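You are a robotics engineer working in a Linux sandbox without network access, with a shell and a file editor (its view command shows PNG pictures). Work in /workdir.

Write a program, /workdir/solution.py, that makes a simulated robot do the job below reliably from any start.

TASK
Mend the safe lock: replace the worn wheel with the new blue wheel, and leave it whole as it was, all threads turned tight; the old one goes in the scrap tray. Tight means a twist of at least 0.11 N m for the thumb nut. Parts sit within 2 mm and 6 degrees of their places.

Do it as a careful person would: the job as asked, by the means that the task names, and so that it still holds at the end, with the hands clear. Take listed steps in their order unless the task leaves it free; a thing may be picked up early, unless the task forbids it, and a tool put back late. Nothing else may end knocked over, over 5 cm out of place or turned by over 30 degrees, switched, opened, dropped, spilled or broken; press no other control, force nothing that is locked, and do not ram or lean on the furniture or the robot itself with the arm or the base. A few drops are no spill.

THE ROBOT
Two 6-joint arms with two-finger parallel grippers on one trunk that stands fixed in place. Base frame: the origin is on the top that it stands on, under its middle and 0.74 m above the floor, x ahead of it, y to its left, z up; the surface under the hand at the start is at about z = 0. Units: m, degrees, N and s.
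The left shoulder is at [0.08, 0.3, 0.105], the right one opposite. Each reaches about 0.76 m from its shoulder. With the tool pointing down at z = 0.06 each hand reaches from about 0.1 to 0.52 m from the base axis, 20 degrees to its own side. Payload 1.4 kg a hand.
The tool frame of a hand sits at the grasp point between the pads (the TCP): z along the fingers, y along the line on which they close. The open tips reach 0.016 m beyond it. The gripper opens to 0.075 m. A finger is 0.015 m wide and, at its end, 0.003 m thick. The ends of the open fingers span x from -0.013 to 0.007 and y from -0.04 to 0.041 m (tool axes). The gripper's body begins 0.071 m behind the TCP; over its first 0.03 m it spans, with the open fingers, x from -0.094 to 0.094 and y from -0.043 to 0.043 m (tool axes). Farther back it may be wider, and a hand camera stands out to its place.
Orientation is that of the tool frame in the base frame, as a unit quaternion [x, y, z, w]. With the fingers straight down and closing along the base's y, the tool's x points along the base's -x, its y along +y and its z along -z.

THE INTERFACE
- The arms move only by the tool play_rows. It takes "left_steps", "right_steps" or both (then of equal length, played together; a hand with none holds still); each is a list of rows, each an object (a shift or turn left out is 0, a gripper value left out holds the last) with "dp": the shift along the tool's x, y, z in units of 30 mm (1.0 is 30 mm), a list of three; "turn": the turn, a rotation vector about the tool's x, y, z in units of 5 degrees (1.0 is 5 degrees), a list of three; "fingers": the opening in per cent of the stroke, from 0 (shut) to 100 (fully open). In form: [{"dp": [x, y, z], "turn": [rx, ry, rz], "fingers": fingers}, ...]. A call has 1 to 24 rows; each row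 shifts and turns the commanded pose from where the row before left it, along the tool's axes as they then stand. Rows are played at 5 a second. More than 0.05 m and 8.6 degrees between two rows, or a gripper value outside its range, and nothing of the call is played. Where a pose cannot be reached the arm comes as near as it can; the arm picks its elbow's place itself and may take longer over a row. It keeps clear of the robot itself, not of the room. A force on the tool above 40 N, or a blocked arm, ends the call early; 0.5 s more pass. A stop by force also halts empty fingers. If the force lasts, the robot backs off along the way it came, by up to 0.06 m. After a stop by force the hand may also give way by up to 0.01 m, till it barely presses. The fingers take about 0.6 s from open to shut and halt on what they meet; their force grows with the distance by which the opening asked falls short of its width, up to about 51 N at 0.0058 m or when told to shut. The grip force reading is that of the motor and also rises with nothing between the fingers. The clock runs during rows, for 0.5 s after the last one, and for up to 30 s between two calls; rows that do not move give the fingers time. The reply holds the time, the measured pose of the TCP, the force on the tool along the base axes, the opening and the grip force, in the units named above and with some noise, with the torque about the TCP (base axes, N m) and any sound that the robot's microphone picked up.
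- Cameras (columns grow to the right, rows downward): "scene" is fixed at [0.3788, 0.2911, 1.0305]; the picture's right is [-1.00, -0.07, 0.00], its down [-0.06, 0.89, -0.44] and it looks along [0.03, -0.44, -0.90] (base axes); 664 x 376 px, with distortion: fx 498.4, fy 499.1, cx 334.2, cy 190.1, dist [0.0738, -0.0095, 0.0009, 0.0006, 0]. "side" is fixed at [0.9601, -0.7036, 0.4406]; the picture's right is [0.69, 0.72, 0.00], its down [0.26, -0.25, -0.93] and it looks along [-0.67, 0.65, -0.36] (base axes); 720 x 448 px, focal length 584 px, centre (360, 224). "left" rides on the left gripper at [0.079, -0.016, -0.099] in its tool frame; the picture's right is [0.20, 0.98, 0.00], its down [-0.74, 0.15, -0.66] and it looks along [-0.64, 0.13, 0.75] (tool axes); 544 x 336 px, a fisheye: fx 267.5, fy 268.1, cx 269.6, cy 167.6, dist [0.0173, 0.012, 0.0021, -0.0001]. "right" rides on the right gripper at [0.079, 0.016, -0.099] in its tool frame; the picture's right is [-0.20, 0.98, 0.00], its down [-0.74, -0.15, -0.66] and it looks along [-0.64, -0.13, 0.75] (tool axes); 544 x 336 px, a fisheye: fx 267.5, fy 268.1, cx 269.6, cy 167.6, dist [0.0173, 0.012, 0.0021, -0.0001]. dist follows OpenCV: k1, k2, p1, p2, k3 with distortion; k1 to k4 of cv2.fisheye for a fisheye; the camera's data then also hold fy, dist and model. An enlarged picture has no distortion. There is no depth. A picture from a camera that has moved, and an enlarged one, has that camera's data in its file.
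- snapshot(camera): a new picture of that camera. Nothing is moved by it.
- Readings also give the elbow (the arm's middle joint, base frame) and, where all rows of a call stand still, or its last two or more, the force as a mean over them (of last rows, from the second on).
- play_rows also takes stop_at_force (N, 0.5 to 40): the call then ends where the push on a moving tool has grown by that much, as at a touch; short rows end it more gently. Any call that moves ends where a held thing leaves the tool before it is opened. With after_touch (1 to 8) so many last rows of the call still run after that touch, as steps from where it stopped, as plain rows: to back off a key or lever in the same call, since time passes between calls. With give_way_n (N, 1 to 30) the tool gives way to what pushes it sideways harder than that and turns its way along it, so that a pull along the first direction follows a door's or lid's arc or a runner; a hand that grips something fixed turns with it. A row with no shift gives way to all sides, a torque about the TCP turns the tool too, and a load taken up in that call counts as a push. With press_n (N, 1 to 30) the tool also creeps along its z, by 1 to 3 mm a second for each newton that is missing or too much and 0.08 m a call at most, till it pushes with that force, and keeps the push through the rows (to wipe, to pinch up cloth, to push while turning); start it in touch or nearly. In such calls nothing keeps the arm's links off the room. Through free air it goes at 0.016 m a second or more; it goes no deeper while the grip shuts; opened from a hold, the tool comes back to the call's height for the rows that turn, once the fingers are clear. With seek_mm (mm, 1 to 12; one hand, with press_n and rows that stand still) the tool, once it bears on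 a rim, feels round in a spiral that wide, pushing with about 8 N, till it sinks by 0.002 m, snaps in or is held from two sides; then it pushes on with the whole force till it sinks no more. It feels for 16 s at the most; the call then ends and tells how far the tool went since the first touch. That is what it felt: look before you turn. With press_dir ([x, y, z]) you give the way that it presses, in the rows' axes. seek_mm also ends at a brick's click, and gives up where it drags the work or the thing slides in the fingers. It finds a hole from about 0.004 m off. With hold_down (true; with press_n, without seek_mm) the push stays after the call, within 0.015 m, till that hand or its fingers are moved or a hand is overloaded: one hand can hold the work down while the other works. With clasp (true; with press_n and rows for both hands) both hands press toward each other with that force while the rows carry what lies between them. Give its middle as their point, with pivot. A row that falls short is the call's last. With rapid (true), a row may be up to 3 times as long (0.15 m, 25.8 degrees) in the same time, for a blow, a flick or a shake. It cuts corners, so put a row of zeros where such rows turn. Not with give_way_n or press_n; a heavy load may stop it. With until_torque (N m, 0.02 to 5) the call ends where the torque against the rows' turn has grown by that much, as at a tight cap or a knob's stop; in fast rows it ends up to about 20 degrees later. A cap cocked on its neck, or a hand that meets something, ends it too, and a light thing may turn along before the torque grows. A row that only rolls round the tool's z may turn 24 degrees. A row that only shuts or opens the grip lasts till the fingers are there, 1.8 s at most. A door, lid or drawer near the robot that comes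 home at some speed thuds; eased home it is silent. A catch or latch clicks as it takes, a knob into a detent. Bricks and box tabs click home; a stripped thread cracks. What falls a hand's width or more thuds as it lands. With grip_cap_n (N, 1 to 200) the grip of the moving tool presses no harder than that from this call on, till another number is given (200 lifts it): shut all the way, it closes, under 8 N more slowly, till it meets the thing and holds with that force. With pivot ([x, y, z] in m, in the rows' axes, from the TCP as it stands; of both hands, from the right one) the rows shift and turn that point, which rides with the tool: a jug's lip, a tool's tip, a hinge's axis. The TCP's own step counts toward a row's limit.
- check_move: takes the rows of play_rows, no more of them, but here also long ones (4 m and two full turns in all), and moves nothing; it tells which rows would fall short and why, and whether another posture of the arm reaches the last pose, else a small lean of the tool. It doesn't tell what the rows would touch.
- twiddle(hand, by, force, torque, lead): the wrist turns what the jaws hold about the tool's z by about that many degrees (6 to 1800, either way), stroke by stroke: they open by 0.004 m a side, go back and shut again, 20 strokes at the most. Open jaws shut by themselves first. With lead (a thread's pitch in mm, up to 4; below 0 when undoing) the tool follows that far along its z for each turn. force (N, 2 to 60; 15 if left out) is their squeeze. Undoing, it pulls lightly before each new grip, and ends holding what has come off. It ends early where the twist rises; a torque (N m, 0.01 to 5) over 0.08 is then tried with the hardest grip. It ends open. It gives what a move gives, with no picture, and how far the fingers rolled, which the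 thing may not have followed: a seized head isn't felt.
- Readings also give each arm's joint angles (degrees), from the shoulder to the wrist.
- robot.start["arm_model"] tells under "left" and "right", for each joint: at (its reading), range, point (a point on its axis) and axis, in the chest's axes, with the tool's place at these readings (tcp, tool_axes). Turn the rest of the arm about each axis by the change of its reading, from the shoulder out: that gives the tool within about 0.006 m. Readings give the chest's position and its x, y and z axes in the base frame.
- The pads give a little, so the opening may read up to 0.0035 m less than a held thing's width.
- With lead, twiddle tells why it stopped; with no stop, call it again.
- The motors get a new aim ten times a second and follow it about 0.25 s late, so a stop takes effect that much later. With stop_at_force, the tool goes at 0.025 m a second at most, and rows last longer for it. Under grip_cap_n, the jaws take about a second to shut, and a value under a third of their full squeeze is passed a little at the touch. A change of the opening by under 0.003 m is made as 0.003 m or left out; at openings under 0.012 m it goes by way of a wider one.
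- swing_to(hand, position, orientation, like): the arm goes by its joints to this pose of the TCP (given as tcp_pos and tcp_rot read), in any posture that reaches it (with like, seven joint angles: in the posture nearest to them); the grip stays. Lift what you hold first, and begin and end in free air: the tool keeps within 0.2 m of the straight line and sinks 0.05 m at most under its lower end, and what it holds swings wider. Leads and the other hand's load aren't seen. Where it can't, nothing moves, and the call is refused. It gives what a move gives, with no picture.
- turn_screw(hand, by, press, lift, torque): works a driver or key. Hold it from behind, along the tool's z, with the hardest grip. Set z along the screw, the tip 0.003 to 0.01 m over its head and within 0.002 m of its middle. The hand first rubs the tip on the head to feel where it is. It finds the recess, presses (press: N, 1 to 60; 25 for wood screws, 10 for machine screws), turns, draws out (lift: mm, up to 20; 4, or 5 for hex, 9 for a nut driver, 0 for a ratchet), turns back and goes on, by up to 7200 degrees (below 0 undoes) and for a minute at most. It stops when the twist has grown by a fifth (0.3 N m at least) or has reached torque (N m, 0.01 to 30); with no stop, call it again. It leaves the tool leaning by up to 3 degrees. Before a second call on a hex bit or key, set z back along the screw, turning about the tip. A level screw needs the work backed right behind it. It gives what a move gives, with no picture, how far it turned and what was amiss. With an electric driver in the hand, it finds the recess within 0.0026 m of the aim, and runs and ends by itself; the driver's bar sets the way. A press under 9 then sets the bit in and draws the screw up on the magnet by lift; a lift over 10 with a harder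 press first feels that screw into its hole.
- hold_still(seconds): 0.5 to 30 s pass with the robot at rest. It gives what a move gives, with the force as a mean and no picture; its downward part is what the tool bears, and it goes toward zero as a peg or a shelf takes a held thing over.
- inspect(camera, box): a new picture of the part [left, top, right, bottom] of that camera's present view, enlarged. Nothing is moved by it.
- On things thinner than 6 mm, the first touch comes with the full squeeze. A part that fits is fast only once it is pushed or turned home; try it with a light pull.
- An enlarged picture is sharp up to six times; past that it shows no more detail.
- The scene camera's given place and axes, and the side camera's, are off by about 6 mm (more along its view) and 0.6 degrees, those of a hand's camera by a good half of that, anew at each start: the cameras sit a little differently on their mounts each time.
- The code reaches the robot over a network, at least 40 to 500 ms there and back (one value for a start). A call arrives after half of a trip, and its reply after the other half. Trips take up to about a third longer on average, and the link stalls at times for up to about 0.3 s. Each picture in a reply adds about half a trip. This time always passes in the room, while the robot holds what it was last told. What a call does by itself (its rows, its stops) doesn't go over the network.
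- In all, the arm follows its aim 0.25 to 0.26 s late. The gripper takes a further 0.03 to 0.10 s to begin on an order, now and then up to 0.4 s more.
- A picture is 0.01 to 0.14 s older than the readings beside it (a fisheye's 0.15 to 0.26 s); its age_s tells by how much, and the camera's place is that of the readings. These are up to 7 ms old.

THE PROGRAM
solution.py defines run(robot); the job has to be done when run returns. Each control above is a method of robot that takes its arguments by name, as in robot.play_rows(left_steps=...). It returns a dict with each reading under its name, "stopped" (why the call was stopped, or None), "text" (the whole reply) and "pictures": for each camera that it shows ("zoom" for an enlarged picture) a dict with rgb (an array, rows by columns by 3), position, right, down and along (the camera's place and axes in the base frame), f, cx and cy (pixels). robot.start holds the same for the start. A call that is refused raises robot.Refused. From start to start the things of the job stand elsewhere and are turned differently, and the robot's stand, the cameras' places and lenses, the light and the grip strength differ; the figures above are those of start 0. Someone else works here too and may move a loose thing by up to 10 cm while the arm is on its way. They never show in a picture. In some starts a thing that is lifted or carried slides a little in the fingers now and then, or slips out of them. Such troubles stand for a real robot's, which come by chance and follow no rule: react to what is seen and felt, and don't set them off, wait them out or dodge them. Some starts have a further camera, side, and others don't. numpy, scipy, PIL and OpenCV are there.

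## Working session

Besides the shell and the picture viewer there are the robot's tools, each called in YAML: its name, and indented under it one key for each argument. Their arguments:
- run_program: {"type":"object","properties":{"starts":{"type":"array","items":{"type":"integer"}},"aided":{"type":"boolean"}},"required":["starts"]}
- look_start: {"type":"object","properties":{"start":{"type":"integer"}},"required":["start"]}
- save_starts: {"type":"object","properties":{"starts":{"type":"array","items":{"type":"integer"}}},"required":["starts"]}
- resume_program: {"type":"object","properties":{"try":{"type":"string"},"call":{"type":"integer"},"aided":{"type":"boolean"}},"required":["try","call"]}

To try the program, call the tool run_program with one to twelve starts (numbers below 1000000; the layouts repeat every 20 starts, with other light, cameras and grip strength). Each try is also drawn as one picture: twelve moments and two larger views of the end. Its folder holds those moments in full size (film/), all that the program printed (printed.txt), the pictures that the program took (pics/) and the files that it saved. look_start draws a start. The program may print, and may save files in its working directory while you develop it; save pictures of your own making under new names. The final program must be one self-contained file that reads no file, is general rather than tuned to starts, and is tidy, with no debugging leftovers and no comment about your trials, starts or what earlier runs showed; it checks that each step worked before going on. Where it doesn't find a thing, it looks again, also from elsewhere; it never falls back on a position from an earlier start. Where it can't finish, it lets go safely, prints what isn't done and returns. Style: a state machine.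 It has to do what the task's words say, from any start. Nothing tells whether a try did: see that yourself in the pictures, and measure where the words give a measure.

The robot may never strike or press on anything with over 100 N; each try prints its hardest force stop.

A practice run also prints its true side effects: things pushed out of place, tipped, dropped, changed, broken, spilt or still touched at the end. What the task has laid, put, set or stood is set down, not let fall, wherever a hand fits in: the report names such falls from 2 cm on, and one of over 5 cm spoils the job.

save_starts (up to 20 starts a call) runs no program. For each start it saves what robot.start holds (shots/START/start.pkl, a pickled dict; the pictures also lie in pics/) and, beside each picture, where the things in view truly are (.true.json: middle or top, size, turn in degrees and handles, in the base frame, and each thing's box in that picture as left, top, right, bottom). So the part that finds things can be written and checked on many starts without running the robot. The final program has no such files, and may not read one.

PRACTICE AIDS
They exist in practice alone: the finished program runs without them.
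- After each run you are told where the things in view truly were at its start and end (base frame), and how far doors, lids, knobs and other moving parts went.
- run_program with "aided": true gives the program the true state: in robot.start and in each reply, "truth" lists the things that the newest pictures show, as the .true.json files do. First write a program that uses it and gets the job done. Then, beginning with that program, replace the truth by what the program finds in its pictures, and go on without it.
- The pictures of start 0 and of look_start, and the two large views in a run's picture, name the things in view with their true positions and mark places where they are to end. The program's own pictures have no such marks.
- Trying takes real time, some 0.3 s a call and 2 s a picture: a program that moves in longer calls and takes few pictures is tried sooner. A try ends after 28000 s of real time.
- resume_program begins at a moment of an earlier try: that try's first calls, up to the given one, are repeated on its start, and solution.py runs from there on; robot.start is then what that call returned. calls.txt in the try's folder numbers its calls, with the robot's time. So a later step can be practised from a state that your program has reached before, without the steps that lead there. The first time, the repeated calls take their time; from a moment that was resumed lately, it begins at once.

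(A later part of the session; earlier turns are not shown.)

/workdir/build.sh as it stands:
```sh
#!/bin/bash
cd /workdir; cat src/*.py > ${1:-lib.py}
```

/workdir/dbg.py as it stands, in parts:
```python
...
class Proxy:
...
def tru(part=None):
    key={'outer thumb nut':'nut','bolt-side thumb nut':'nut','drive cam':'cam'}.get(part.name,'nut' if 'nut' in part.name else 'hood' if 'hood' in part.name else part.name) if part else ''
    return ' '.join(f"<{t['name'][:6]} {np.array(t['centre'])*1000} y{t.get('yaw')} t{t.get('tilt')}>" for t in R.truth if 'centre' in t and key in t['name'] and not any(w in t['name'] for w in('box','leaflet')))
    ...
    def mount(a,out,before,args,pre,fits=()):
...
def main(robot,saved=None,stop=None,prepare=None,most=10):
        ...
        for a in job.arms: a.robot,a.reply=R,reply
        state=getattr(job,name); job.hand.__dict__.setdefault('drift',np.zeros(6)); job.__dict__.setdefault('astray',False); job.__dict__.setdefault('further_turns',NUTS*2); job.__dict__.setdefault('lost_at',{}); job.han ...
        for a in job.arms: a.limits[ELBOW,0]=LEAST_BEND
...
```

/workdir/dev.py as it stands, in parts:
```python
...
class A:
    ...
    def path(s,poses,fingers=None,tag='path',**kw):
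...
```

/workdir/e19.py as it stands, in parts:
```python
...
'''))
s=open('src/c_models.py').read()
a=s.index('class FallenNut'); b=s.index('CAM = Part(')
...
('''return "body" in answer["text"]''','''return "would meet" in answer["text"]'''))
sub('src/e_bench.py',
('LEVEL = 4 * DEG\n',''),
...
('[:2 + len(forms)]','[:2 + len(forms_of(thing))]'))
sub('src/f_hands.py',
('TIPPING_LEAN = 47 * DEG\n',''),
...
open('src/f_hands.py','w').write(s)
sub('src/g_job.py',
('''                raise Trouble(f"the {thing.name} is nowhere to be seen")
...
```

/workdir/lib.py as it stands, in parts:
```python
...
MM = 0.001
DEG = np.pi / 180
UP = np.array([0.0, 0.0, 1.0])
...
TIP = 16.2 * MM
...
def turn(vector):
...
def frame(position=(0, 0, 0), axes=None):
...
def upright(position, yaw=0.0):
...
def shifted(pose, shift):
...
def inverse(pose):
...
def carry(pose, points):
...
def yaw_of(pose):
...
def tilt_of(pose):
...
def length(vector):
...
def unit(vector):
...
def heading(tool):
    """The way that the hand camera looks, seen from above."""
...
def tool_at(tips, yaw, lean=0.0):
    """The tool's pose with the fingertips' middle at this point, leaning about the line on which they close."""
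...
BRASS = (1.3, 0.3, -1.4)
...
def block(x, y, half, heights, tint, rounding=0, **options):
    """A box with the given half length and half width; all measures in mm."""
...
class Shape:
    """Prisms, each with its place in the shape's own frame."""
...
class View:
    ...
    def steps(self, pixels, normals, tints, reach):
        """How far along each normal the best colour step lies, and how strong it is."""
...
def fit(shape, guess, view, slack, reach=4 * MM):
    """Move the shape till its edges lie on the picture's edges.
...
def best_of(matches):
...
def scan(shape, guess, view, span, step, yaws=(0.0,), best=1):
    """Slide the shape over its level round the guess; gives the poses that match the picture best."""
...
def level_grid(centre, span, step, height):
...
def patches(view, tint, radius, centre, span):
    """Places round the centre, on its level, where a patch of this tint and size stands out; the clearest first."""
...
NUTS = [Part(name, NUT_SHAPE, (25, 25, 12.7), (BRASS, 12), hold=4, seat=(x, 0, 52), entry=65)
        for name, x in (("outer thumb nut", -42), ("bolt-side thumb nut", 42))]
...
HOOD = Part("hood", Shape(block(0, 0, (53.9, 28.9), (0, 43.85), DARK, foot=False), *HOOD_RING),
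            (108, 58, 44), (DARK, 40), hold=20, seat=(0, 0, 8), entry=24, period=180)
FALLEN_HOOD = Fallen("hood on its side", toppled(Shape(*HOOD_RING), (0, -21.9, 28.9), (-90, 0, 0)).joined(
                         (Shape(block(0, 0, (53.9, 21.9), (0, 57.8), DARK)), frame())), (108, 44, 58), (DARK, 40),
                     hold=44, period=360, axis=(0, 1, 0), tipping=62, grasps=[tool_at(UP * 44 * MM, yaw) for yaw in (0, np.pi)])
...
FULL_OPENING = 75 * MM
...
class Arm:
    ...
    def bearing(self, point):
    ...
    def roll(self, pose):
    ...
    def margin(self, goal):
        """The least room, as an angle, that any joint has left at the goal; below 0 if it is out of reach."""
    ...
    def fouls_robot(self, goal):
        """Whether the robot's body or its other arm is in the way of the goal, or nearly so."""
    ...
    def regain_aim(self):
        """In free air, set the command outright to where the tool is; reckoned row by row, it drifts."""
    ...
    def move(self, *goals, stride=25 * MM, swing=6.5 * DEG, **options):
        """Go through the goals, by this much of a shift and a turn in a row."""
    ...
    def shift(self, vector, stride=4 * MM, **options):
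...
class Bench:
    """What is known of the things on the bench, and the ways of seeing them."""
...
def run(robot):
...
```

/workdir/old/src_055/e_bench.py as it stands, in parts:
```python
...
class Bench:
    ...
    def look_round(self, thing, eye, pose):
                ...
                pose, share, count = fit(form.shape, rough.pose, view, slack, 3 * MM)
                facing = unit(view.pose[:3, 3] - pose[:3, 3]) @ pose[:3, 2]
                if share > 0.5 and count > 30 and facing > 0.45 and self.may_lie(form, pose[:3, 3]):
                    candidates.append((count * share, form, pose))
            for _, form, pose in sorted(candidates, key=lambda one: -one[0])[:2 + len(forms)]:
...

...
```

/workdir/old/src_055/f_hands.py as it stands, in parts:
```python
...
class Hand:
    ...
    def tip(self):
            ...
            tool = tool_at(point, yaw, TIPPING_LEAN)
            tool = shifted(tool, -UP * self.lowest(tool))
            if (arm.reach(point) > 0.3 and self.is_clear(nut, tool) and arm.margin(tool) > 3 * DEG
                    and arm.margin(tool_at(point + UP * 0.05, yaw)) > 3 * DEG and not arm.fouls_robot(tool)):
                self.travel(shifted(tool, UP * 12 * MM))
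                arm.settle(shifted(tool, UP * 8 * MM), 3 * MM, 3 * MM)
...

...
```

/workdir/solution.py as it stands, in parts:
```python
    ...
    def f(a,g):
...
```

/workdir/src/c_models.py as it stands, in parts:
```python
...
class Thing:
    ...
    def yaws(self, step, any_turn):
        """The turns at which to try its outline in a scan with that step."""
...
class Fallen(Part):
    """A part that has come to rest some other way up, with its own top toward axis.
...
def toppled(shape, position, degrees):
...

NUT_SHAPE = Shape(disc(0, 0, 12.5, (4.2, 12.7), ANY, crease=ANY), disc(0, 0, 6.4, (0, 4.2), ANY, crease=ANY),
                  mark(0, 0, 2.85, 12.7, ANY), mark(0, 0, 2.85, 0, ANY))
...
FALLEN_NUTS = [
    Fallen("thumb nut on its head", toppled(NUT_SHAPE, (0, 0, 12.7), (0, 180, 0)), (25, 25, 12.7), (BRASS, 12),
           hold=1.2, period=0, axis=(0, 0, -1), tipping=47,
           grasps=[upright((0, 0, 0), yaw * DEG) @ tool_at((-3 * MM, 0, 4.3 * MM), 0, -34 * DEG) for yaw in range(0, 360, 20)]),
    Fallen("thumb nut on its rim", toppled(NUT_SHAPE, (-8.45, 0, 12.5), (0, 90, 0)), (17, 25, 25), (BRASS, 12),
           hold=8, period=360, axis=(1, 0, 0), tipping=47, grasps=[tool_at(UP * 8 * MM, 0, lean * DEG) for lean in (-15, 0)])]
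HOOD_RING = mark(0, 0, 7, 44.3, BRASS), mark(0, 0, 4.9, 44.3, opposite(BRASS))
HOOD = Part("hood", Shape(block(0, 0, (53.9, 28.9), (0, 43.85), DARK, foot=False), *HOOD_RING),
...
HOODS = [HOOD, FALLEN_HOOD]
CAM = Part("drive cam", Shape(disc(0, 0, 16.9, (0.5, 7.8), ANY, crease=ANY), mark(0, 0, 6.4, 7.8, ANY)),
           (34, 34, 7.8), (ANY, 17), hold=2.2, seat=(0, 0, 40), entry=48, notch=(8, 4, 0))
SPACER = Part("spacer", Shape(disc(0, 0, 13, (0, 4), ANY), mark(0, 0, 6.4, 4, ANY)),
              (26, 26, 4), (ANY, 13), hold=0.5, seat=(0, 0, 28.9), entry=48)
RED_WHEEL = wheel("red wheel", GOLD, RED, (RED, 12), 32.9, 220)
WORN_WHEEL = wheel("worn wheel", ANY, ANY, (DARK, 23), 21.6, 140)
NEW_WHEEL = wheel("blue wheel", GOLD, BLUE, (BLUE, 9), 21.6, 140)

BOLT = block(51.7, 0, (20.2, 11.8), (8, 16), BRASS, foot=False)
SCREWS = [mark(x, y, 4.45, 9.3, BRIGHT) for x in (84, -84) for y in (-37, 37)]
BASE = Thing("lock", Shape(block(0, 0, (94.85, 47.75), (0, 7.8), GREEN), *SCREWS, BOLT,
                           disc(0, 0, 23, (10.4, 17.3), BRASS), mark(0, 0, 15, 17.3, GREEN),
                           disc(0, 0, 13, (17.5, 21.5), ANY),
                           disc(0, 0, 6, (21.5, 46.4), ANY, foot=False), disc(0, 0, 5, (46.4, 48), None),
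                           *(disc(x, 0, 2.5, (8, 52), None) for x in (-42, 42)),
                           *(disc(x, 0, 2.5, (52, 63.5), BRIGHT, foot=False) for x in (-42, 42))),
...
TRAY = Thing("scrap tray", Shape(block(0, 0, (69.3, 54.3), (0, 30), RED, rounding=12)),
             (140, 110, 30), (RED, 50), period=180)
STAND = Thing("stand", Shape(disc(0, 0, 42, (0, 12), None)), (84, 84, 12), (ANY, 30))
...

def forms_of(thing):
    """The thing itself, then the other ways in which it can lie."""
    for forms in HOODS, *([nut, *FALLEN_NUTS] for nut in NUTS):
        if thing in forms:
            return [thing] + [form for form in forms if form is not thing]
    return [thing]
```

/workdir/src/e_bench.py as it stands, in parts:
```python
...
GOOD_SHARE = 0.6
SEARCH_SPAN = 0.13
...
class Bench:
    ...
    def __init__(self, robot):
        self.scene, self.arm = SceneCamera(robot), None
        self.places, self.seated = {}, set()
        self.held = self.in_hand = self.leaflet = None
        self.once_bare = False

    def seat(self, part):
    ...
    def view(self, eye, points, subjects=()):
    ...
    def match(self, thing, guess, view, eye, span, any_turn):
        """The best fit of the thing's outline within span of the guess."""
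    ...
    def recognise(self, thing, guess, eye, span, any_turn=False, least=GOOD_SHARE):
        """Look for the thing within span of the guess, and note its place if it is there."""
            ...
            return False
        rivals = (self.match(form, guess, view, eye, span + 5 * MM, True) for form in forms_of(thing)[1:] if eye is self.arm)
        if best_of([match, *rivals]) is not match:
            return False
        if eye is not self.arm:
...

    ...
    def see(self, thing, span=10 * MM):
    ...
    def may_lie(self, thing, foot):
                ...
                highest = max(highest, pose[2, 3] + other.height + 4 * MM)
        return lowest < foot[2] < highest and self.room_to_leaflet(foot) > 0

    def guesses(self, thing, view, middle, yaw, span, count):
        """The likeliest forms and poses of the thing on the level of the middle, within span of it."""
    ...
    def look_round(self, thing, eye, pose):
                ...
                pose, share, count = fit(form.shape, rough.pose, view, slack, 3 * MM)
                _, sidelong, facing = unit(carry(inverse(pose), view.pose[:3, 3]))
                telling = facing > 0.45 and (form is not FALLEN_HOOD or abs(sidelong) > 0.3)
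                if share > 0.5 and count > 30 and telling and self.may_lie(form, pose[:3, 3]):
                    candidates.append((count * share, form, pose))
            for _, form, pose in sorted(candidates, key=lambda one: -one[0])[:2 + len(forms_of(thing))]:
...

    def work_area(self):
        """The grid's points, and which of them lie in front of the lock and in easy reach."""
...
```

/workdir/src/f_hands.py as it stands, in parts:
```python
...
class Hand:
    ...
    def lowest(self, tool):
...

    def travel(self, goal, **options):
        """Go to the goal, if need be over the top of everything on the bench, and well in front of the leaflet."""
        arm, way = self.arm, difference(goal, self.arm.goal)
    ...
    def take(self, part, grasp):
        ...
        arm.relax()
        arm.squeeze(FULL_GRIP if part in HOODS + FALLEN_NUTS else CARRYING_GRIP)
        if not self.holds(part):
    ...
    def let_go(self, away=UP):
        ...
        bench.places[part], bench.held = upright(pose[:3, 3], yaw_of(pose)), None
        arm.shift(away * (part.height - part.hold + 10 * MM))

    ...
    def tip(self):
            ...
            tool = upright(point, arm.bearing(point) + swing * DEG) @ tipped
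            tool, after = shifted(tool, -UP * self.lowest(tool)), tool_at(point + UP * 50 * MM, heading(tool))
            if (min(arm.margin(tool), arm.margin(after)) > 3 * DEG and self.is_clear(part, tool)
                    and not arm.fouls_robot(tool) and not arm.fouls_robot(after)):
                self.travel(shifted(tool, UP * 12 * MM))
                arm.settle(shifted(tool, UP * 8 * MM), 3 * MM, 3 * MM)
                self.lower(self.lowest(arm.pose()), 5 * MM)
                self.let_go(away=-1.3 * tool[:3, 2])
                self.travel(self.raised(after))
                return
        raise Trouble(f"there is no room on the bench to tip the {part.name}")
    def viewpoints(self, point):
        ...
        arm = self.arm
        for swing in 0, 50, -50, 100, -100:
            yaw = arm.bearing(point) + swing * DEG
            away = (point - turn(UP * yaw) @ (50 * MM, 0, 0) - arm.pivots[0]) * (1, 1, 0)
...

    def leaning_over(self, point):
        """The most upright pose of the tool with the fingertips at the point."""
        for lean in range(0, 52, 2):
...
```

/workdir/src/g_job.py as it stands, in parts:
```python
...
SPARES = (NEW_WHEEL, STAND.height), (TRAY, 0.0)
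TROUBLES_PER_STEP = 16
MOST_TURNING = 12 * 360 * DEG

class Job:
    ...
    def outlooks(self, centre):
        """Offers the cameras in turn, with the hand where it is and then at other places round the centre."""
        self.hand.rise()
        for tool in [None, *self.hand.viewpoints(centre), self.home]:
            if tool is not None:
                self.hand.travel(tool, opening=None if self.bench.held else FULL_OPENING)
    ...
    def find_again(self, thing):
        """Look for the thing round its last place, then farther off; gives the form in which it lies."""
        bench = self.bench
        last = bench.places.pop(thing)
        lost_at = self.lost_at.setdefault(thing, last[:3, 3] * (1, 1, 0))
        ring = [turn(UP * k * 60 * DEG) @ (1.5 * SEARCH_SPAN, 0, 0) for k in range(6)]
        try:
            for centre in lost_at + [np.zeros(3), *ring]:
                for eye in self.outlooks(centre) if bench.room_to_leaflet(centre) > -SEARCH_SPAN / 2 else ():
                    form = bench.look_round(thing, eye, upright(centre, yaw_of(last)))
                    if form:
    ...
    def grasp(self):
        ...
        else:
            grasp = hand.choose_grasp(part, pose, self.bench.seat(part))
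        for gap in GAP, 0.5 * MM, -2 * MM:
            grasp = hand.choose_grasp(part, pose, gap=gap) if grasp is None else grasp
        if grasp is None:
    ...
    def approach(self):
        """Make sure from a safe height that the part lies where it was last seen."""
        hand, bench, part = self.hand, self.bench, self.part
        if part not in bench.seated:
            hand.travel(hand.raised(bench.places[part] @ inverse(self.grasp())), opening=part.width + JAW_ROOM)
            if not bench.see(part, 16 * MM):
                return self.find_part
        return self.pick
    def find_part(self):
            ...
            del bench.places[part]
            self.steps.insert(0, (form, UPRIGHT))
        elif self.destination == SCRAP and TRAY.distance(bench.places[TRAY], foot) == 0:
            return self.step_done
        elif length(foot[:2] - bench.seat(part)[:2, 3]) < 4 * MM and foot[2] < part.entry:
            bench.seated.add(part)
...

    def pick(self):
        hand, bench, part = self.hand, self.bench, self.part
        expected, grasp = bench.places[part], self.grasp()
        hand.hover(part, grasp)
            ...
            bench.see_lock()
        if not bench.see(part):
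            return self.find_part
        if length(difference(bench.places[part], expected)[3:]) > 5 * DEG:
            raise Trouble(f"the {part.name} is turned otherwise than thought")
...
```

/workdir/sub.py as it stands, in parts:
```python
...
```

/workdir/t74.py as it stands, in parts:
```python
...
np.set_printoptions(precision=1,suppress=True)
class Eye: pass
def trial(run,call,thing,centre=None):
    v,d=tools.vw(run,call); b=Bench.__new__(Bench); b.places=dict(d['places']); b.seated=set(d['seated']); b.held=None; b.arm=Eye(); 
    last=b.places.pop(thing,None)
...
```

run_program:
  starts: [260]
  aided: true

```text
start 260: the program ran to its end; ended at 11 s after 28 calls; force stops 0; side effects: none; picture: runs/060_start260/film.png
truly, at the start (base frame, m): blue wheel middle [0.15, -0.1, 0.016], turned 0.0 degrees; lock hood middle [0.37, -0.05, 0.03], turned 0.0 degrees; thumb nut middle [0.328, -0.05, 0.058], turned 0.0 degrees; thumb nut middle [0.412, -0.05, 0.058], turned 0.0 degrees; scrap top [0.67, -0.08, 0.004], turned 0.0 degrees; leaflet middle [0.374, 0.134, 0.133], turned -8.0 degrees; scrap tray middle [0.67, -0.08, 0.015], turned 0.0 degrees
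truly, at the end (base frame, m): blue wheel middle [0.15, -0.1, 0.016], turned 0.0 degrees; lock hood middle [0.37, -0.05, 0.03], turned 0.0 degrees; thumb nut middle [0.328, -0.05, 0.058], turned 0.0 degrees; thumb nut middle [0.412, -0.05, 0.058], turned 0.0 degrees; scrap top [0.67, -0.08, 0.004], turned 0.0 degrees; leaflet middle [0.374, 0.134, 0.133], turned -8.0 degrees; scrap tray middle [0.67, -0.08, 0.015], turned 0.0 degrees
from [ 39.9  10.3 101.8  40.6  95.4  13. ]
105 12 z [ 0.   0.2 -1. ] q [ 33.  17. 108.  48.  79. -72.] {}
99 12 z [ 0.   0.2 -1. ] q [ 33.  18. 107.  49.  79. -66.] {}
93 12 z [ 0.   0.2 -1. ] q [ 32.  19. 106.  49.  79. -61.] {}
88 12 z [ 0.   0.2 -1. ] q [ 32.  19. 105.  50.  79. -55.] {}
82 12 z [ 0.   0.2 -1. ] q [ 32.  20. 104.  50.  79. -50.] {}
105 17 z [-0.   0.3 -0.9] q [ 30.  15. 110.  47.  73. -75.] {}
99 17 z [-0.   0.3 -0.9] q [ 30.  16. 109.  47.  73. -69.] {}
93 18 z [ 0.   0.3 -0.9] q [ 30.  16. 109.  46.  73. -63.] {}
88 18 z [ 0.   0.3 -0.9] q [ 29.  16. 109.  46.  74. -57.] {}
82 18 z [ 0.   0.3 -0.9] q [ 29.  17. 108.  45.  74. -51.] {}
76 17 z [ 0.   0.3 -0.9] q [ 29.  17. 108.  45.  74. -46.] {}
105 12 z [ 0.   0.2 -1. ] q [ 33.  17. 108.  48.  79. -72.] {}
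99 12 z [ 0.   0.2 -1. ] q [ 33.  18. 107.  49.  79. -66.] {}
93 12 z [ 0.   0.2 -1. ] q [ 32.  19. 106.  49.  79. -61.] {}
88 12 z [ 0.   0.2 -1. ] q [ 32.  19. 105.  50.  79. -55.] {}
82 12 z [ 0.   0.2 -1. ] q [ 32.  20. 104.  50.  79. -50.] {}
105 6 z [ 0.   0.1 -1. ] q [ 36.  19. 106.  51.  85. -69.] 99 6 z [ 0.   0.1 -1. ] q [ 36.  20. 104.  52.  85. -64.] 105 23 z [-0.1  0.4 -0.9] q [ 27.  15. 111.  46.  67. -78.] {}
99 23 z [-0.   0.4 -0.9] q [ 27.  14. 112.  45.  67. -72.] {}
93 24 z [-0.   0.4 -0.9] q [ 26.  14. 112.  43.  67. -65.] {}
88 24 z [ 0.   0.4 -0.9] q [ 26.  14. 112.  42.  68. -59.] {}
82 24 z [ 0.   0.4 -0.9] q [ 26.  14. 113.  41.  69. -53.] {}
76 23 z [ 0.1  0.4 -0.9] q [ 26.  14. 113.  40.  69. -47.] {}
70 23 z [ 0.1  0.4 -0.9] q [ 26.  14. 113.  39.  70. -41.] {}
105 31 z [-0.1  0.5 -0.9] q [ 22.  14. 113.  45.  58. -82.] {}
99 31 z [-0.1  0.5 -0.8] q [ 22.  13. 114.  43.  59. -75.] {}
145 20 z [-0.3  0.2 -0.9] q [  35.   33.   78.   76.   69. -110.] {}
```

```bash
cd /workdir
cat > e20.py <<'E'
from sub import sub
sub('src/e_bench.py',
('''                _, sidelong, facing = unit(carry(inverse(pose), view.pose[:3, 3]))
                telling = facing > 0.45 and (form is not FALLEN_HOOD or abs(sidelong) > 0.3)
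                if share > 0.5 and count > 30 and telling and self.may_lie(form, pose[:3, 3]):
''','''                facing = unit(view.pose[:3, 3] - pose[:3, 3]) @ pose[:3, 2]
                if share > 0.5 and count > 30 and facing > 0.45 and self.may_lie(form, pose[:3, 3]):
'''))
sub('src/f_hands.py',
('''    def travel(self, goal, **options):
''','''    def get_clear(self):
        """Rise; where the robot's body stops a leaning hand, bring it upright on the way."""
        arm = self.arm
        try:
            self.rise()
        except Trouble:
            arm.move(self.raised(tool_at(carry(arm.goal, (0, 0, TIP)), heading(arm.goal))), stride=8 * MM)
        arm.regain_aim()

    def travel(self, goal, **options):
'''),
('''            tool, after = shifted(tool, -UP * self.lowest(tool)), tool_at(point + UP * 50 * MM, heading(tool))
            if (min(arm.margin(tool), arm.margin(after)) > 3 * DEG and self.is_clear(part, tool)
                    and not arm.fouls_robot(tool) and not arm.fouls_robot(after)):
''','''            tool = shifted(tool, -UP * self.lowest(tool))
            poses = tool, tool @ frame((0, 0, -45 * MM)), tool_at(point + UP * 50 * MM, heading(tool))
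            if min(map(arm.margin, poses)) > 3 * DEG and self.is_clear(part, tool) and not any(map(arm.fouls_robot, poses)):
'''),
('''                self.let_go(away=-1.3 * tool[:3, 2])
                self.travel(self.raised(after))
''','''                self.let_go(away=-tool[:3, 2])
                self.travel(self.raised(poses[-1]))
'''),
('''arm.shift(away * (part.height - part.hold + 10 * MM))''','''arm.shift(away * (part.height - part.hold + 12 * MM))'''),
('''        for swing in 0, 50, -50, 100, -100:
            yaw = arm.bearing(point)''','''        for swing in np.roll((0, 50, -50, 100, -100), -self.setbacks):
            yaw = arm.bearing(point)'''),
('''    def leaning_over(self, point):
''','''    def look_sidelong(self, part):
        """See the part from one of its long sides, which tells which way round it lies."""
        pose = self.bench.places[part]
        for tool in self.viewpoints(pose[:3, 3]):
            if abs(unit(carry(inverse(pose) @ tool, self.arm.mount[:3, 3]))[1]) > 0.3:
                self.travel(tool, opening=FULL_OPENING)
                if self.bench.see(part):
                    return

    def leaning_over(self, point):
'''))
sub('src/g_job.py',
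('''        else:
            grasp = hand.choose_grasp(part, pose, self.bench.seat(part))
''','''        else:
            grasp = hand.choose_grasp(part, pose, self.bench.seat(part)) if hand.setbacks < 6 else None
'''),
('''            self.steps.insert(0, (form, UPRIGHT))
''','''            self.steps.insert(0, (form, UPRIGHT))
            if form is FALLEN_HOOD:
                self.hand.look_sidelong(form)
'''),
('''    def pick(self):
''','''    def pick(self):
        """Take the part, after a last look from close by; if other things keep hiding it from there, without one."""
'''),
('''        if not bench.see(part):
            return self.find_part
        if length(diff''','''        if not bench.see(part) and hand.setbacks < 3:
            return self.find_part
        if length(diff'''),
('''            self.hand.rise()
            arm.regain_aim()
        return self.resume''','''            self.hand.get_clear()
        return self.resume'''))
E
python3 e20.py && ./build.sh && sed -i '/^for c in/d' t74.py && cat > t77.py <<'E'
exec(open('t74.py').read())
for c in (1156,1162,1169,1176): 
    cs=sorted(int(f.split('/')[-1][:-4]) for f in glob.glob('runs/059_start263/vw/*.pkl')); trial('059_start263',min(cs,key=lambda k:abs(k-c)),HOOD)
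for c in (337,344): trial('055_start248',c,HOOD)
E
python3 t77.py
```

```text
059_start263 1156 True None 18 s
059_start263 1162 True ('hood on its side', array([206. ,  22.1,   8.5]), -108, 9) 18 s
059_start263 1171 True ('hood on its side', array([205.7,  23.6,   8.5]), 71, 9) 17 s
059_start263 1177 True ('hood on its side', array([202.5,  17.1,   7.2]), 71, 0) 14 s
055_start248 337 True ('hood on its side', array([146.3,  -7.8,   2.4]), -91, 0) 13 s
055_start248 344 True ('hood on its side', array([148.2,  -6.4,   1.8]), -90, 0) 13 s
```

```bash
cd /workdir; cat > t78.py <<'E'
exec(open('t74.py').read())
v,d=tools.vw('059_start263',1156)
P=frame((.2057,.0236,.0085),turn(UP*71*DEG)@turn((9*DEG,0,0)))
for q in (9,-9):
    P=frame((.2057,.0236,.0085),turn(UP*71*DEG)@turn((q*DEG,0,0)))
    m=fit(FALLEN_HOOD.shape,P,v,(8,8,4,15,15,8),5*MM); m=fit(FALLEN_HOOD.shape,m.pose,v,(8,8,4,15,15,8),3*MM); print(m.share,m.count,m.pose[:3,3]/MM,tilt_of(m.pose)/DEG)
g0=Bench.guesses
def g(b,*a):
    o=g0(b,*a); print([(f.name[-4:],(p[:3,3]/MM).round().tolist(),round(yaw_of(p)/DEG)) for f,p in o if f is FALLEN_HOOD]); return o
Bench.guesses=g
m0=Bench.may_lie
def ml(b,t,f):
    o=m0(b,t,f)
    if not o and length(f[:2]-P[:2,3])<.015: print('no',t.name,f/MM)
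    return o
Bench.may_lie=ml
trial('059_start263',1156,HOOD); print({t.name:(p[:3,3]/MM).round().tolist() for t,p in d['places'].items() if t in NUTS})
E
python3 t78.py | cut -c1-400
```

```text
0.4621212121212121 61 [200.4  29.9  14.3] 22.98691020252017
0.921875 118 [205.8  22.4   8.9] 8.910742870340293
[('side', [375.0, -93.0, 2.0], -76), ('side', [392.0, -71.0, 2.0], 146), ('side', [243.0, 38.0, 2.0], 160), ('side', [217.0, 17.0, 2.0], 90), ('side', [366.0, -75.0, 2.0], 104), ('side', [191.0, 25.0, 2.0], -103)]
[('side', [246.0, 50.0, 8.0], 146), ('side', [211.0, 41.0, 8.0], -117)]
no hood [201.8  23.5  21. ]
no hood on its side [206.1  14.7  21. ]
[('side', [246.0, 50.0, 21.0], 146), ('side', [254.0, 72.0, 21.0], -159)]
no hood [206.1  36.6  36. ]
no hood on its side [206.1  14.7  36. ]
[('side', [254.0, 54.0, 36.0], 146), ('side', [254.0, 72.0, 36.0], -159)]
no hood on its side [201.8  10.3  52. ]
no hood on its side [206.1  32.2  52. ]
[('side', [254.0, 54.0, 52.0], -34)]
059_start263 1156 True None 18 s
{'outer thumb nut': [207.0, 56.0, 2.0], 'bolt-side thumb nut': [206.0, 104.0, -1.0]}
```

```bash
cd /workdir; cp -r src old/src_e20; cat > e21.py <<'E'
from sub import sub
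s=open('src/c_models.py').read()
a=s.index('def forms_of'); s=s[:a].rstrip('\n')+'''


def forms_of(thing):
    """The thing itself, then the other ways in which it can lie."""
    for forms in HOODS, *([nut, *FALLEN_NUTS] for nut in NUTS), *zip(DISCS, DISCS_ON_RIM):
        if thing in forms:
            return [thing] + [form for form in forms if form is not thing]
    return [thing]
'''
open('src/c_models.py','w').write(s)
sub('src/c_models.py',
('''NUT_SHAPE = Shape(''','''def on_rim(name, part, thickness, period):
    across = part.width / MM
    hold, shape = across / 2 - 4.5, toppled(part.shape, (-thickness / 2, 0, across / 2), (0, 90, 0))
    return Fallen(name + " on its rim", shape, (thickness, across, across), (part.tint, part.patch / MM), hold, period,
                  axis=(1, 0, 0), tipping=47, grasps=[tool_at(UP * hold * MM, 0, lean * DEG) for lean in (-15, 0)])


NUT_SHAPE = Shape('''),
('''    Fallen("thumb nut on its rim", toppled(NUT_SHAPE, (-8.45, 0, 12.5), (0, 90, 0)), (17, 25, 25), (BRASS, 12),
           hold=8, period=360, axis=(1, 0, 0), tipping=47, grasps=[tool_at(UP * 8 * MM, 0, lean * DEG) for lean in (-15, 0)])]
''','''    on_rim("thumb nut", NUTS[0], 17, period=360)]
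'''),
('''
BOLT = block(''','''DISCS = [CAM, SPACER, RED_WHEEL, WORN_WHEEL, NEW_WHEEL]
DISCS_ON_RIM = [on_rim(part.name, part, part.height / MM, period=180) for part in DISCS]

BOLT = block('''))
s=open('src/e_bench.py').read()
a=s.index('    def guesses'); b=s.index('    def work_area')
s=s[:a]+'''    def guesses(self, form, view, yaw, middle, span, count):
        """The likeliest poses of the form on the level of the middle, within span of it."""
        step = max(2 * MM, form.radius / 14)
        if form in FALLEN_NUTS:
            feet = patches(view, form.tint, form.patch, middle + UP * form.hold, span) - UP * form.hold
            return [scan(form.shape, upright(foot), view, 6 * step, step, form.yaws(step / 2, True))[0]
                    for foot in [foot for foot in feet if self.may_lie(form, foot)][:count // 2]]
        poses = scan(form.shape, upright(middle, yaw), view, span, step, form.yaws(step, True), 4 * count)
        return [pose for pose in poses if self.may_lie(form, pose[:3, 3])][:count]

    def look_round(self, thing, eye, pose):
        """Look round that pose for a thing that was moved or has dropped; gives the form in which it lies.

        It most likely lies level, less likely aslant, and least likely stands on a thin rim.
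        """
        centre, near, forms = pose[:3, 3], eye is self.arm, forms_of(thing)
        view = self.view(eye, level_grid(centre, SEARCH_SPAN, SEARCH_SPAN / 2, 0.0).reshape(-1, 3))
        areas = [(centre + UP * 2 * MM, SEARCH_SPAN, 6)]
        for base, level in (STAND, 12), (BASE, 8), (BASE, 21), (BASE, 36), (BASE, 52):
            middle = self.places[base][:3, 3] + UP * level * MM
            if near and thing is not TRAY and length(centre - middle) < SEARCH_SPAN + base.radius:
                areas.append((middle, base.length / 2, 2))
        guesses = functools.cache(lambda form: sum((self.guesses(form, view, yaw_of(pose), *area) for area in areas), []))
        level, aslant = [np.zeros(3)], [turn(UP * k * 60 * DEG) @ (25 * DEG, 0, 0) for k in range(6)]
        rounds = [([form for form in forms if form not in DISCS_ON_RIM], level, 0.7),
                  (HOODS if thing is HOOD else [thing], aslant, 15), (set(forms) & set(DISCS_ON_RIM), level, 0.7)]
        for tried, leans, sway in rounds if near else rounds[:1]:
            candidates = []
            for form, guess in ((form, guess) for form in tried for guess in guesses(form)):
                slack = (8, 8, 4, sway, sway, 8 if form.period else 0.01)
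                rough = best_of(fit(form.shape, guess @ frame(axes=turn(lean)), view, slack, 5 * MM) for lean in leans)
                place, share, count = fit(form.shape, rough.pose, view, slack, 3 * MM)
                facing = unit(view.pose[:3, 3] - place[:3, 3]) @ place[:3, 2]
                if share > 0.5 and count > 30 and facing > 0.45 and self.may_lie(form, place[:3, 3]):
                    candidates.append((count * share, form, place))
            for _, form, place in sorted(candidates, key=lambda one: -one[0])[:2 + len(tried)]:
                if self.recognise(form, place, eye, 5 * MM, least=GOOD_SHARE if form in FALLEN_NUTS else 0.75):
                    if self.may_lie(form, self.places[form][:3, 3]):
                        return form
                    del self.places[form]
        return None

'''+s[b:]
open('src/e_bench.py','w').write(s)
sub('src/e_bench.py',
('''        rivals = (self.match(form, guess, view, eye, span + 5 * MM, True) for form in forms_of(thing)[1:] if eye is self.arm)
''','''        rivals = (self.match(form, guess, view, eye, span + 5 * MM, True)
                  for form in forms_of(thing)[1:] if eye is self.arm and form not in DISCS_ON_RIM)
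'''))
sub('src/f_hands.py',('FULL_GRIP if part in HOODS + FALLEN_NUTS else','FULL_GRIP if part is HOOD or isinstance(part, Fallen) else'))
sub('dbg.py',('FALLEN_HOOD]','FALLEN_HOOD,*DISCS_ON_RIM]'),("'hood' if 'hood' in part.name else part.name","'hood' if 'hood' in part.name else part.name.replace(' on its rim','').replace('drive ','')"))
E
python3 e21.py && ./build.sh && cat > t79.py <<'E'
exec(open('t74.py').read())
cs=sorted(int(f.split('/')[-1][:-4]) for f in glob.glob('runs/059_start270/vw/*.pkl'))
r0=Bench.recognise; m0=Bench.match
def m(b,th,*a):
    o=m0(b,th,*a)
    if th in DISCS_ON_RIM: print('   rim',f'{o.share:.2f}/{o.count}',o.pose[:3,3]/MM,round(yaw_of(o.pose)/DEG))
    return o
Bench.match=m
n=0
for c in cs:
    if 741<c<830:
        v,d=tools.vw('059_start270',c)
        if not d['subjects'] and d['hand'] and n<5: trial('059_start270',c,SPACER); n+=1
E
python3 t79.py
```

```text
059_start270 743 True ('spacer', array([291.2,  81.9,  41.3]), -89, 0) 1 s
059_start270 757 True ('spacer', array([286.4,  80.4,  37.9]), -89, 0) 1 s
059_start270 768 True ('spacer', array([283.3,  72.2,  38.3]), -89, 0) 1 s
059_start270 778 True ('spacer', array([294.2,  83.3,  38.3]), -89, 0) 1 s
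059_start270 789 True ('spacer', array([287.8,  64.6,  38.7]), -89, 0) 1 s
```

```bash
cd /workdir; cat > e22.py <<'E'
from sub import sub
sub('src/e_bench.py',
('''        self.places, self.seated = {}, set()
''','''        self.places, self.seated, self.doubted = {}, set(), []
'''),
('''        return lowest < foot[2] < highest and self.room_to_leaflet(foot) > 0
''','''        doubted = any(length(foot - place) < 20 * MM for place in self.doubted)
        return lowest < foot[2] < highest and self.room_to_leaflet(foot) > 0 and not doubted
'''))
sub('src/g_job.py',
('''        """Look for the thing round its last place, then farther off; gives the form in which it lies."""
''','''        """Look for the thing round its last place, then farther off; gives the form in which it lies.

        The first round passes over places where the hand has tried for it in vain.
        """
'''),
('''        try:
            for centre in lost_at + [np.zeros(3), *ring]:
''','''        bench.doubted = bench.doubted + [last[:3, 3]] if self.hand.setbacks >= DOUBT else []
        try:
            for centre in lost_at + [np.zeros(3), np.zeros(3), *ring]:
'''),
('''                        return form
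        finally:''','''                        return form
                bench.doubted = []
        finally:'''),
('''        hand, bench, part = self.hand, self.bench, self.part
        if part not in bench.seated:
            hand.travel''','''        hand, bench, part = self.hand, self.bench, self.part
        if hand.setbacks % (DOUBT + 1) == DOUBT:
            return self.find_part
        if part not in bench.seated:
            hand.travel'''),
('TROUBLES_PER_STEP = 16\n','TROUBLES_PER_STEP = 20\nDOUBT = 4\n'),
('hand.setbacks < 3:','hand.setbacks < DOUBT - 1:'))
sub('dbg.py',("job.hand.__dict__.setdefault('setbacks',0)","job.hand.__dict__.setdefault('setbacks',0); job.bench.__dict__.setdefault('doubted',[])"))
sub('exp70.py',('most=16','most=20'))
sub('t74.py',('b.held=None;','b.held=None; b.doubted=DOUBTED;'),('class Eye','DOUBTED=[]\nclass Eye'))
sub('t79.py',('n=0\n','n=0; DOUBTED.append(np.array([.29,.078,.042]))\n'))
E
python3 e22.py && ./build.sh && python3 t79.py
```

```text
059_start270 743 True ('spacer', array([276.4, -10.7,  49. ]), -86, 14) 2 s
   rim 1.00/74 [272.6 124.1   9.9] -66
059_start270 757 True ('spacer on its rim', array([272.6, 124.1,   9.9]), -66, 0) 7 s
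059_start270 768 True None 7 s
059_start270 778 True ('spacer', array([280.4, -15.9,  41.4]), -88, 0) 2 s
   rim 0.66/49 [282.9  53.6  50.5] 22
059_start270 789 True None 8 s
```

```bash
cd /workdir; cat > t80.py <<'E'
exec(open('t74.py').read())
import random
def rimpass(run,call):
    v,d=tools.vw(run,call)
    if d['subjects'] or not d['hand'] or d['state']!='find_part': return
    st=sorted(int(f.split('/')[-1][:-4]) for f in glob.glob(f'runs/{run}/st/*.pkl')); job,_,_=pickle.load(open(f'runs/{run}/st/{max(s for s in st if s<=call)}.pkl','rb'))
    th=job.steps[0][0]
    if th not in DISCS: return
    b=Bench.__new__(Bench); b.places=dict(d['places']); b.seated=set(d['seated']); b.held=None; b.doubted=[]; b.arm=Eye(); b.leaflet=job.bench.leaflet; b.view=lambda *a,**k:v
    last=job.bench.places[th]; g0=b.guesses; b.guesses=lambda form,*a: g0(form,*a) if form in DISCS_ON_RIM else []
    M=[]; m0=b.match; b.match=lambda t,*a:(M.append((t,m0(t,*a))),M[-1][1])[1]
    form=b.look_round(th,b.arm,upright(last[:3,3]*(1,1,0),yaw_of(last)))
    print(run[-3:],call,th.name[:4],bool(form),[f'{m.share:.2f}/{m.count}' for t,m in M if t in DISCS_ON_RIM],b.places[form][:3,3]/MM if form else '',flush=True); return 1
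rimpass('059_start270',743)
fs=[f for f in glob.glob('runs/05[59]_start*/vw/*.pkl') if '270' not in f.split('/')[1]]; random.seed(1); random.shuffle(fs); n=0
for f in fs:
    n+=rimpass(f.split('/')[1],int(f.split('/')[-1][:-4])) or 0
    if n>=45: break
E
python3 t80.py > t80.out; head -1 t80.out; grep -c False t80.out; grep True t80.out
```

```text
270 743 spac True ['0.74/55', '0.81/60'] [294.8  49.7  39.1]
39
270 743 spac True ['0.74/55', '0.81/60'] [294.8  49.7  39.1]
262 653 spac True ['0.98/56'] [288.2  25.8  35. ]
267 599 worn True ['0.76/50'] [296.5  84.8  28.9]
260 771 red  True ['0.78/40'] [392.1 -64.    6.3]
262 742 spac True ['0.86/54'] [290.4  40.5  34.2]
266 438 spac True ['0.88/65'] [273.5  16.7  51.1]
262 681 spac True ['0.90/56'] [287.5  27.2  37.1]
```

```bash
cd /workdir; cat > e23.py <<'E'
from sub import sub
sub('src/e_bench.py',
('''        doubted = any(length(foot - place) < 20 * MM for place in self.doubted)
        return lowest < foot[2] < highest and self.room_to_leaflet(foot) > 0 and not doubted
''','''        highest = 16 * MM if thing in DISCS_ON_RIM else highest
        doubted = any(length(foot - place) < 20 * MM for place in self.doubted)
        return lowest < foot[2] < highest and self.room_to_leaflet(foot) > 0 and not doubted
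'''),
('''                if self.recognise(form, place, eye, 5 * MM, least=GOOD_SHARE if form in FALLEN_NUTS else 0.75):
''','''                least = GOOD_SHARE if form in FALLEN_NUTS else 0.85 if form in DISCS_ON_RIM else 0.75
                if self.recognise(form, place, eye, 5 * MM, least=least):
'''))
E
python3 e23.py; ./build.sh; sed -i "s/^rimpass('059_start270',743)/[rimpass('059_start270',c) for c in (743,757,768,778,789,814)]/" t80.py; python3 t80.py > t80.out; head -5 t80.out; grep -c False t80.out; grep True t80.out
```

```text
270 743 spac False [] 
270 757 spac True ['1.00/74'] [272.6 124.1   9.9]
270 768 spac False [] 
270 778 spac True ['1.00/74'] [275.4 123.8   9.1]
270 789 spac False [] 
48
270 757 spac True ['1.00/74'] [272.6 124.1   9.9]
270 778 spac True ['1.00/74'] [275.4 123.8   9.1]
```

```bash
cd /workdir
cat > solution.py <<'E'
import sys,os; sys.path.insert(0,'/workdir')
import dbg
from lib import *
def run(robot):
    s=int(os.getcwd().split('start')[-1]); c,nxt={270:(741,RED_WHEEL),260:(778,CAM),275:(232,NUTS[1]),263:(1154,NUTS[0])}[s]
    dbg.main(robot,saved=f'/workdir/runs/059_start{s}/st/{c}.pkl',most=14,stop=lambda job,name: job.steps[0][0] is nxt)
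E
```

```text
(no output)
```

resume_program:
  try: "059_start275"
  call: 232
  aided: true

```text
start 275: the program ran to its end; ended at 444 s after 96 calls; force stops 0; side effects: none; picture: runs/061_start275/film.png
truly, at the start (base frame, m): blue wheel middle [0.53, 0.389, 0.016], turned -135.0 degrees; lock hood middle [0.41, 0.198, 0.03], turned -135.0 degrees; thumb nut middle [0.44, 0.228, 0.058], turned -135.0 degrees; thumb nut middle [0.38, 0.168, 0.058], turned -135.0 degrees; scrap top [0.177, 0.007, 0.004], turned -135.0 degrees; relocker box middle [0.311, -0.41, 0.035], turned -135.0 degrees; leaflet middle [0.626, 0.041, 0.133], turned -155.0 degrees; scrap tray middle [0.177, 0.007, 0.015], turned -135.0 degrees
truly, at the end (base frame, m): blue wheel middle [0.53, 0.389, 0.016], turned -135.0 degrees; lock hood middle [0.41, 0.198, 0.03], turned -135.0 degrees; thumb nut middle [0.333, 0.246, 0.007], turned -70.0 degrees; thumb nut middle [0.38, 0.168, 0.058], turned -135.0 degrees; scrap top [0.177, 0.007, 0.004], turned -135.0 degrees; relocker box middle [0.311, -0.41, 0.035], turned -135.0 degrees; scrap tray middle [0.177, 0.007, 0.015], turned -135.0 degrees; leaflet middle [0.626, 0.041, 0.133], turned -155.0 degrees
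TROUBLE: the thumb nut on its rim lay elsewhere than expected (call 255)
TROUBLE: the outer thumb nut lay elsewhere than expected (call 297)
END t 442.6 calls 327
```

resume_program:
  try: "059_start270"
  call: 741
  aided: true

```text
start 270: the program ran to its end; ended at 2322 s after 890 calls; force stops 0; side effects: sl spacer1 is still touched; picture: runs/062_start270/film.png
truly, at the start (base frame, m): blue wheel middle [0.25, 0.3, 0.016], turned -90.0 degrees; lock hood middle [0.3, 0.08, 0.03], turned -90.0 degrees; thumb nut middle [0.3, 0.122, 0.058], turned -90.0 degrees; thumb nut middle [0.3, 0.038, 0.058], turned -90.0 degrees; scrap top [0.27, -0.22, 0.004], turned -90.0 degrees; scrap tray middle [0.27, -0.22, 0.015], turned -90.0 degrees; relocker box middle [0.66, -0.42, 0.035], turned -90.0 degrees; leaflet middle [0.618, 0.025, 0.133], turned -99.0 degrees; dial ring box middle [0.66, 0.56, 0.055], turned -89.0 degrees
truly, at the end (base frame, m): green wheel middle [0.3, 0.08, 0.014], turned -90.0 degrees; blue wheel middle [0.3, 0.08, 0.025], turned -170.0 degrees; red wheel middle [0.11, -0.107, 0.004], turned -90.0 degrees; drive cam middle [0.284, -0.056, 0.004], turned -90.0 degrees; lock hood middle [0.173, 0.056, 0.022], turned -90.0 degrees; thumb nut middle [0.22, 0.142, 0.007], turned -10.0 degrees; thumb nut middle [0.302, 0.209, 0.007], turned -12.0 degrees; worn wheel middle [0.263, -0.203, 0.008], turned -69.0 degrees; scrap top [0.27, -0.22, 0.004], turned -90.0 degrees; scrap tray middle [0.27, -0.22, 0.015], turned -90.0 degrees; relocker box middle [0.66, -0.42, 0.035], turned -90.0 degrees; leaflet middle [0.618, 0.025, 0.133], turned -99.0 degrees
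TROUBLE: there is no room on the bench to tip the spacer on its rim (call 1615)
TROUBLE: there is no room on the bench to tip the spacer on its rim (call 1618)
TROUBLE: there is no room on the bench to tip the spacer on its rim (call 1621)
TROUBLE: there is no room on the bench to tip the spacer on its rim (call 1624)
TROUBLE: there is no room on the bench to tip the spacer on its rim (call 1627)
TROUBLE: there is no room on the bench to tip the spacer on its rim (call 1630)
END t 2321.9 calls 1630
```

resume_program:
  try: "059_start260"
  call: 778
  aided: true

```text
start 260: the program ran to its end; ended at 1252 s after 181 calls; force stops 0; side effects: none; picture: runs/063_start260/film.png
truly, at the start (base frame, m): blue wheel middle [0.15, -0.1, 0.016], turned 0.0 degrees; lock hood middle [0.37, -0.05, 0.03], turned 0.0 degrees; thumb nut middle [0.328, -0.05, 0.058], turned 0.0 degrees; thumb nut middle [0.412, -0.05, 0.058], turned 0.0 degrees; scrap top [0.67, -0.08, 0.004], turned 0.0 degrees; leaflet middle [0.374, 0.134, 0.133], turned -8.0 degrees; scrap tray middle [0.67, -0.08, 0.015], turned 0.0 degrees
truly, at the end (base frame, m): green wheel middle [0.37, -0.05, 0.014], turned 0.0 degrees; blue wheel middle [0.37, -0.05, 0.025], turned 0.0 degrees; red wheel middle [0.37, -0.05, 0.037], turned -1.0 degrees; drive cam middle [0.246, -0.122, 0.004], turned 0.0 degrees; lock hood middle [0.373, -0.196, 0.022], turned 0.0 degrees; thumb nut middle [0.3, -0.136, 0.007], turned 86.0 degrees; thumb nut middle [0.458, -0.148, 0.007], turned -27.0 degrees; worn wheel middle [0.656, -0.087, 0.008], turned 20.0 degrees; scrap top [0.67, -0.08, 0.004], turned 0.0 degrees; leaflet middle [0.374, 0.134, 0.133], turned -8.0 degrees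; scrap tray middle [0.67, -0.08, 0.015], turned 0.0 degrees
TROUBLE: the red wheel lay elsewhere than expected (call 837)
TROUBLE: the red wheel lay elsewhere than expected (call 883)
END t 1250.3 calls 958
```

```bash
cd /workdir; grep -v -E "False|^$|^\[recover" runs/062_start270/log.txt | head -40 | cut -c1-170; awk '$1>741{print $4}' runs/062_start270/calls.txt | sort | uniq -c
```

```text
[find_part spacer] t=1026 call=742 cpu=1
    see spacer Arm True 0.78/76x4  [291.1  84.1  45.5] y-88.1 t8 d [-0.   0.5  0.9] <wheel  [300.  80.  19.] y-90.0 t0> <wheel  [282. 128.  21.] y-157.0 t90> #748
TROUBLE: the spacer lay elsewhere than expected (call 748)
[approach spacer] t=1033 call=751 cpu=3
    see spacer Arm True 0.81/79x4  [290.   83.9  46.9] y-88.1 t8 d [-1.1 -0.2  1.4] <wheel  [300.  80.  19.] y-90.0 t0> <wheel  [282. 128.  21.] y-157.0 t90> #757
[pick spacer] t=1037 call=757 cpu=3
    see spacer Arm True 0.76/67x4  [291.5  81.8  40.9] y-88.1 t0 d [ 1.5 -2.1 -6.1] <wheel  [300.  80.  19.] y-90.0 t0> #760
TROUBLE: the spacer is turned otherwise than thought (call 760)
[approach spacer] t=1043 call=763 cpu=4
    see spacer Arm True 0.63/49  [291.7  81.6  39.9] y-88.1 t0 d [ 0.2 -0.2 -1. ] <wheel  [300.  80.  19.] y-90.0 t0> <wheel  [282. 128.  21.] y-157.0 t90> #768
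[pick spacer] t=1047 call=768 cpu=4
[find_part spacer] t=1050 call=771 cpu=4
    see its  rim Arm True 1.00/74x4  [274.7 124.9   8.9] y-66.5 t0 d [-0.2 -0.  -0.6] <wheel  [282. 128.  21.] y-157.0 t90> #790
TROUBLE: the spacer on its rim lay elsewhere than expected (call 790)
[approach spacer on its rim] t=1075 call=793 cpu=18
    see its  rim Arm True 1.00/74x4  [274.9 122.1   8.1] y-66.1 t0 d [ 0.2 -2.8 -0.8] <wheel  [282. 128.  21.] y-157.0 t90> #799
[pick spacer on its rim] t=1080 call=799 cpu=18
    see its  rim Arm True 0.99/73x4  [274.6 121.3   7.6] y-65.9 t0 d [-0.2 -0.7 -0.5] <wheel  [300.  80.  19.] y-90.0 t0> <wheel  [282. 128.  21.] y-157.0 t90> #804
    grip 55.9 24.1 tips [274.8 121.   19.5] h -66 tilt 40 F [-0.4, 1.0, -0.5]
    held 0.87/39x31  [-1.5  0.2  1.6 -0.  -0.7 -0. ] #810
[lay_aside spacer on its rim] t=1095 call=810 cpu=19
    held 0.91/41  [-0.9  0.3  1.9  0.  -1.5  0. ] #818
    lower [9.9 6. ] short -1.4 at [214.6 -35.9  -1.3] F [-0.1, 0.5, 2.5]
TROUBLE: the spacer on its rim is not where it was laid (call 824)
[approach spacer on its rim] t=1115 call=827 cpu=19
[find_part spacer on its rim] t=1120 call=833 cpu=19
    see spacer Arm True 0.81/79x4  [222.  -34.8  13.2] y-148.9 t42 d [-2.2  0.3  2.8] <wheel  [229. -27.  13.] y120.0 t90> #846
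TROUBLE: the spacer lay elsewhere than expected (call 846)
[approach spacer] t=1144 call=849 cpu=31
[find_part spacer] t=1152 call=861 cpu=31
    see spacer Arm True 0.75/46  [289.2  74.8  47.8] y-148.9 t0 d [ 0.1 -0.2 -1.1]  #871
TROUBLE: the spacer lay elsewhere than expected (call 871)
[approach spacer] t=1171 call=874 cpu=41
[pick spacer] t=1171 call=874 cpu=41
    lock 0.75/390x7  [ 0.   0.1 -0.2 -0.  -0.1  0. ] #880
    see spacer Arm True 0.61/46  [291.   81.2  39.1] y-148.9 t0 d [ 1.8  6.5 -8.7] <wheel  [300.  80.  19.] y-90.0 t0> #881
    grip 9.6 11.9 tips [290.   81.4  37.6] h -83 tilt 0 F [-0.9, 2.4, -0.6]
TROUBLE: the fingers missed the spacer (call 890)
[approach spacer] t=1198 call=893 cpu=42
[find_part spacer] t=1198 call=893 cpu=42
     19 check_move
      1 hold_still
    484 inspect
    299 play_rows
      1 snapshot
     86 swing_to
```

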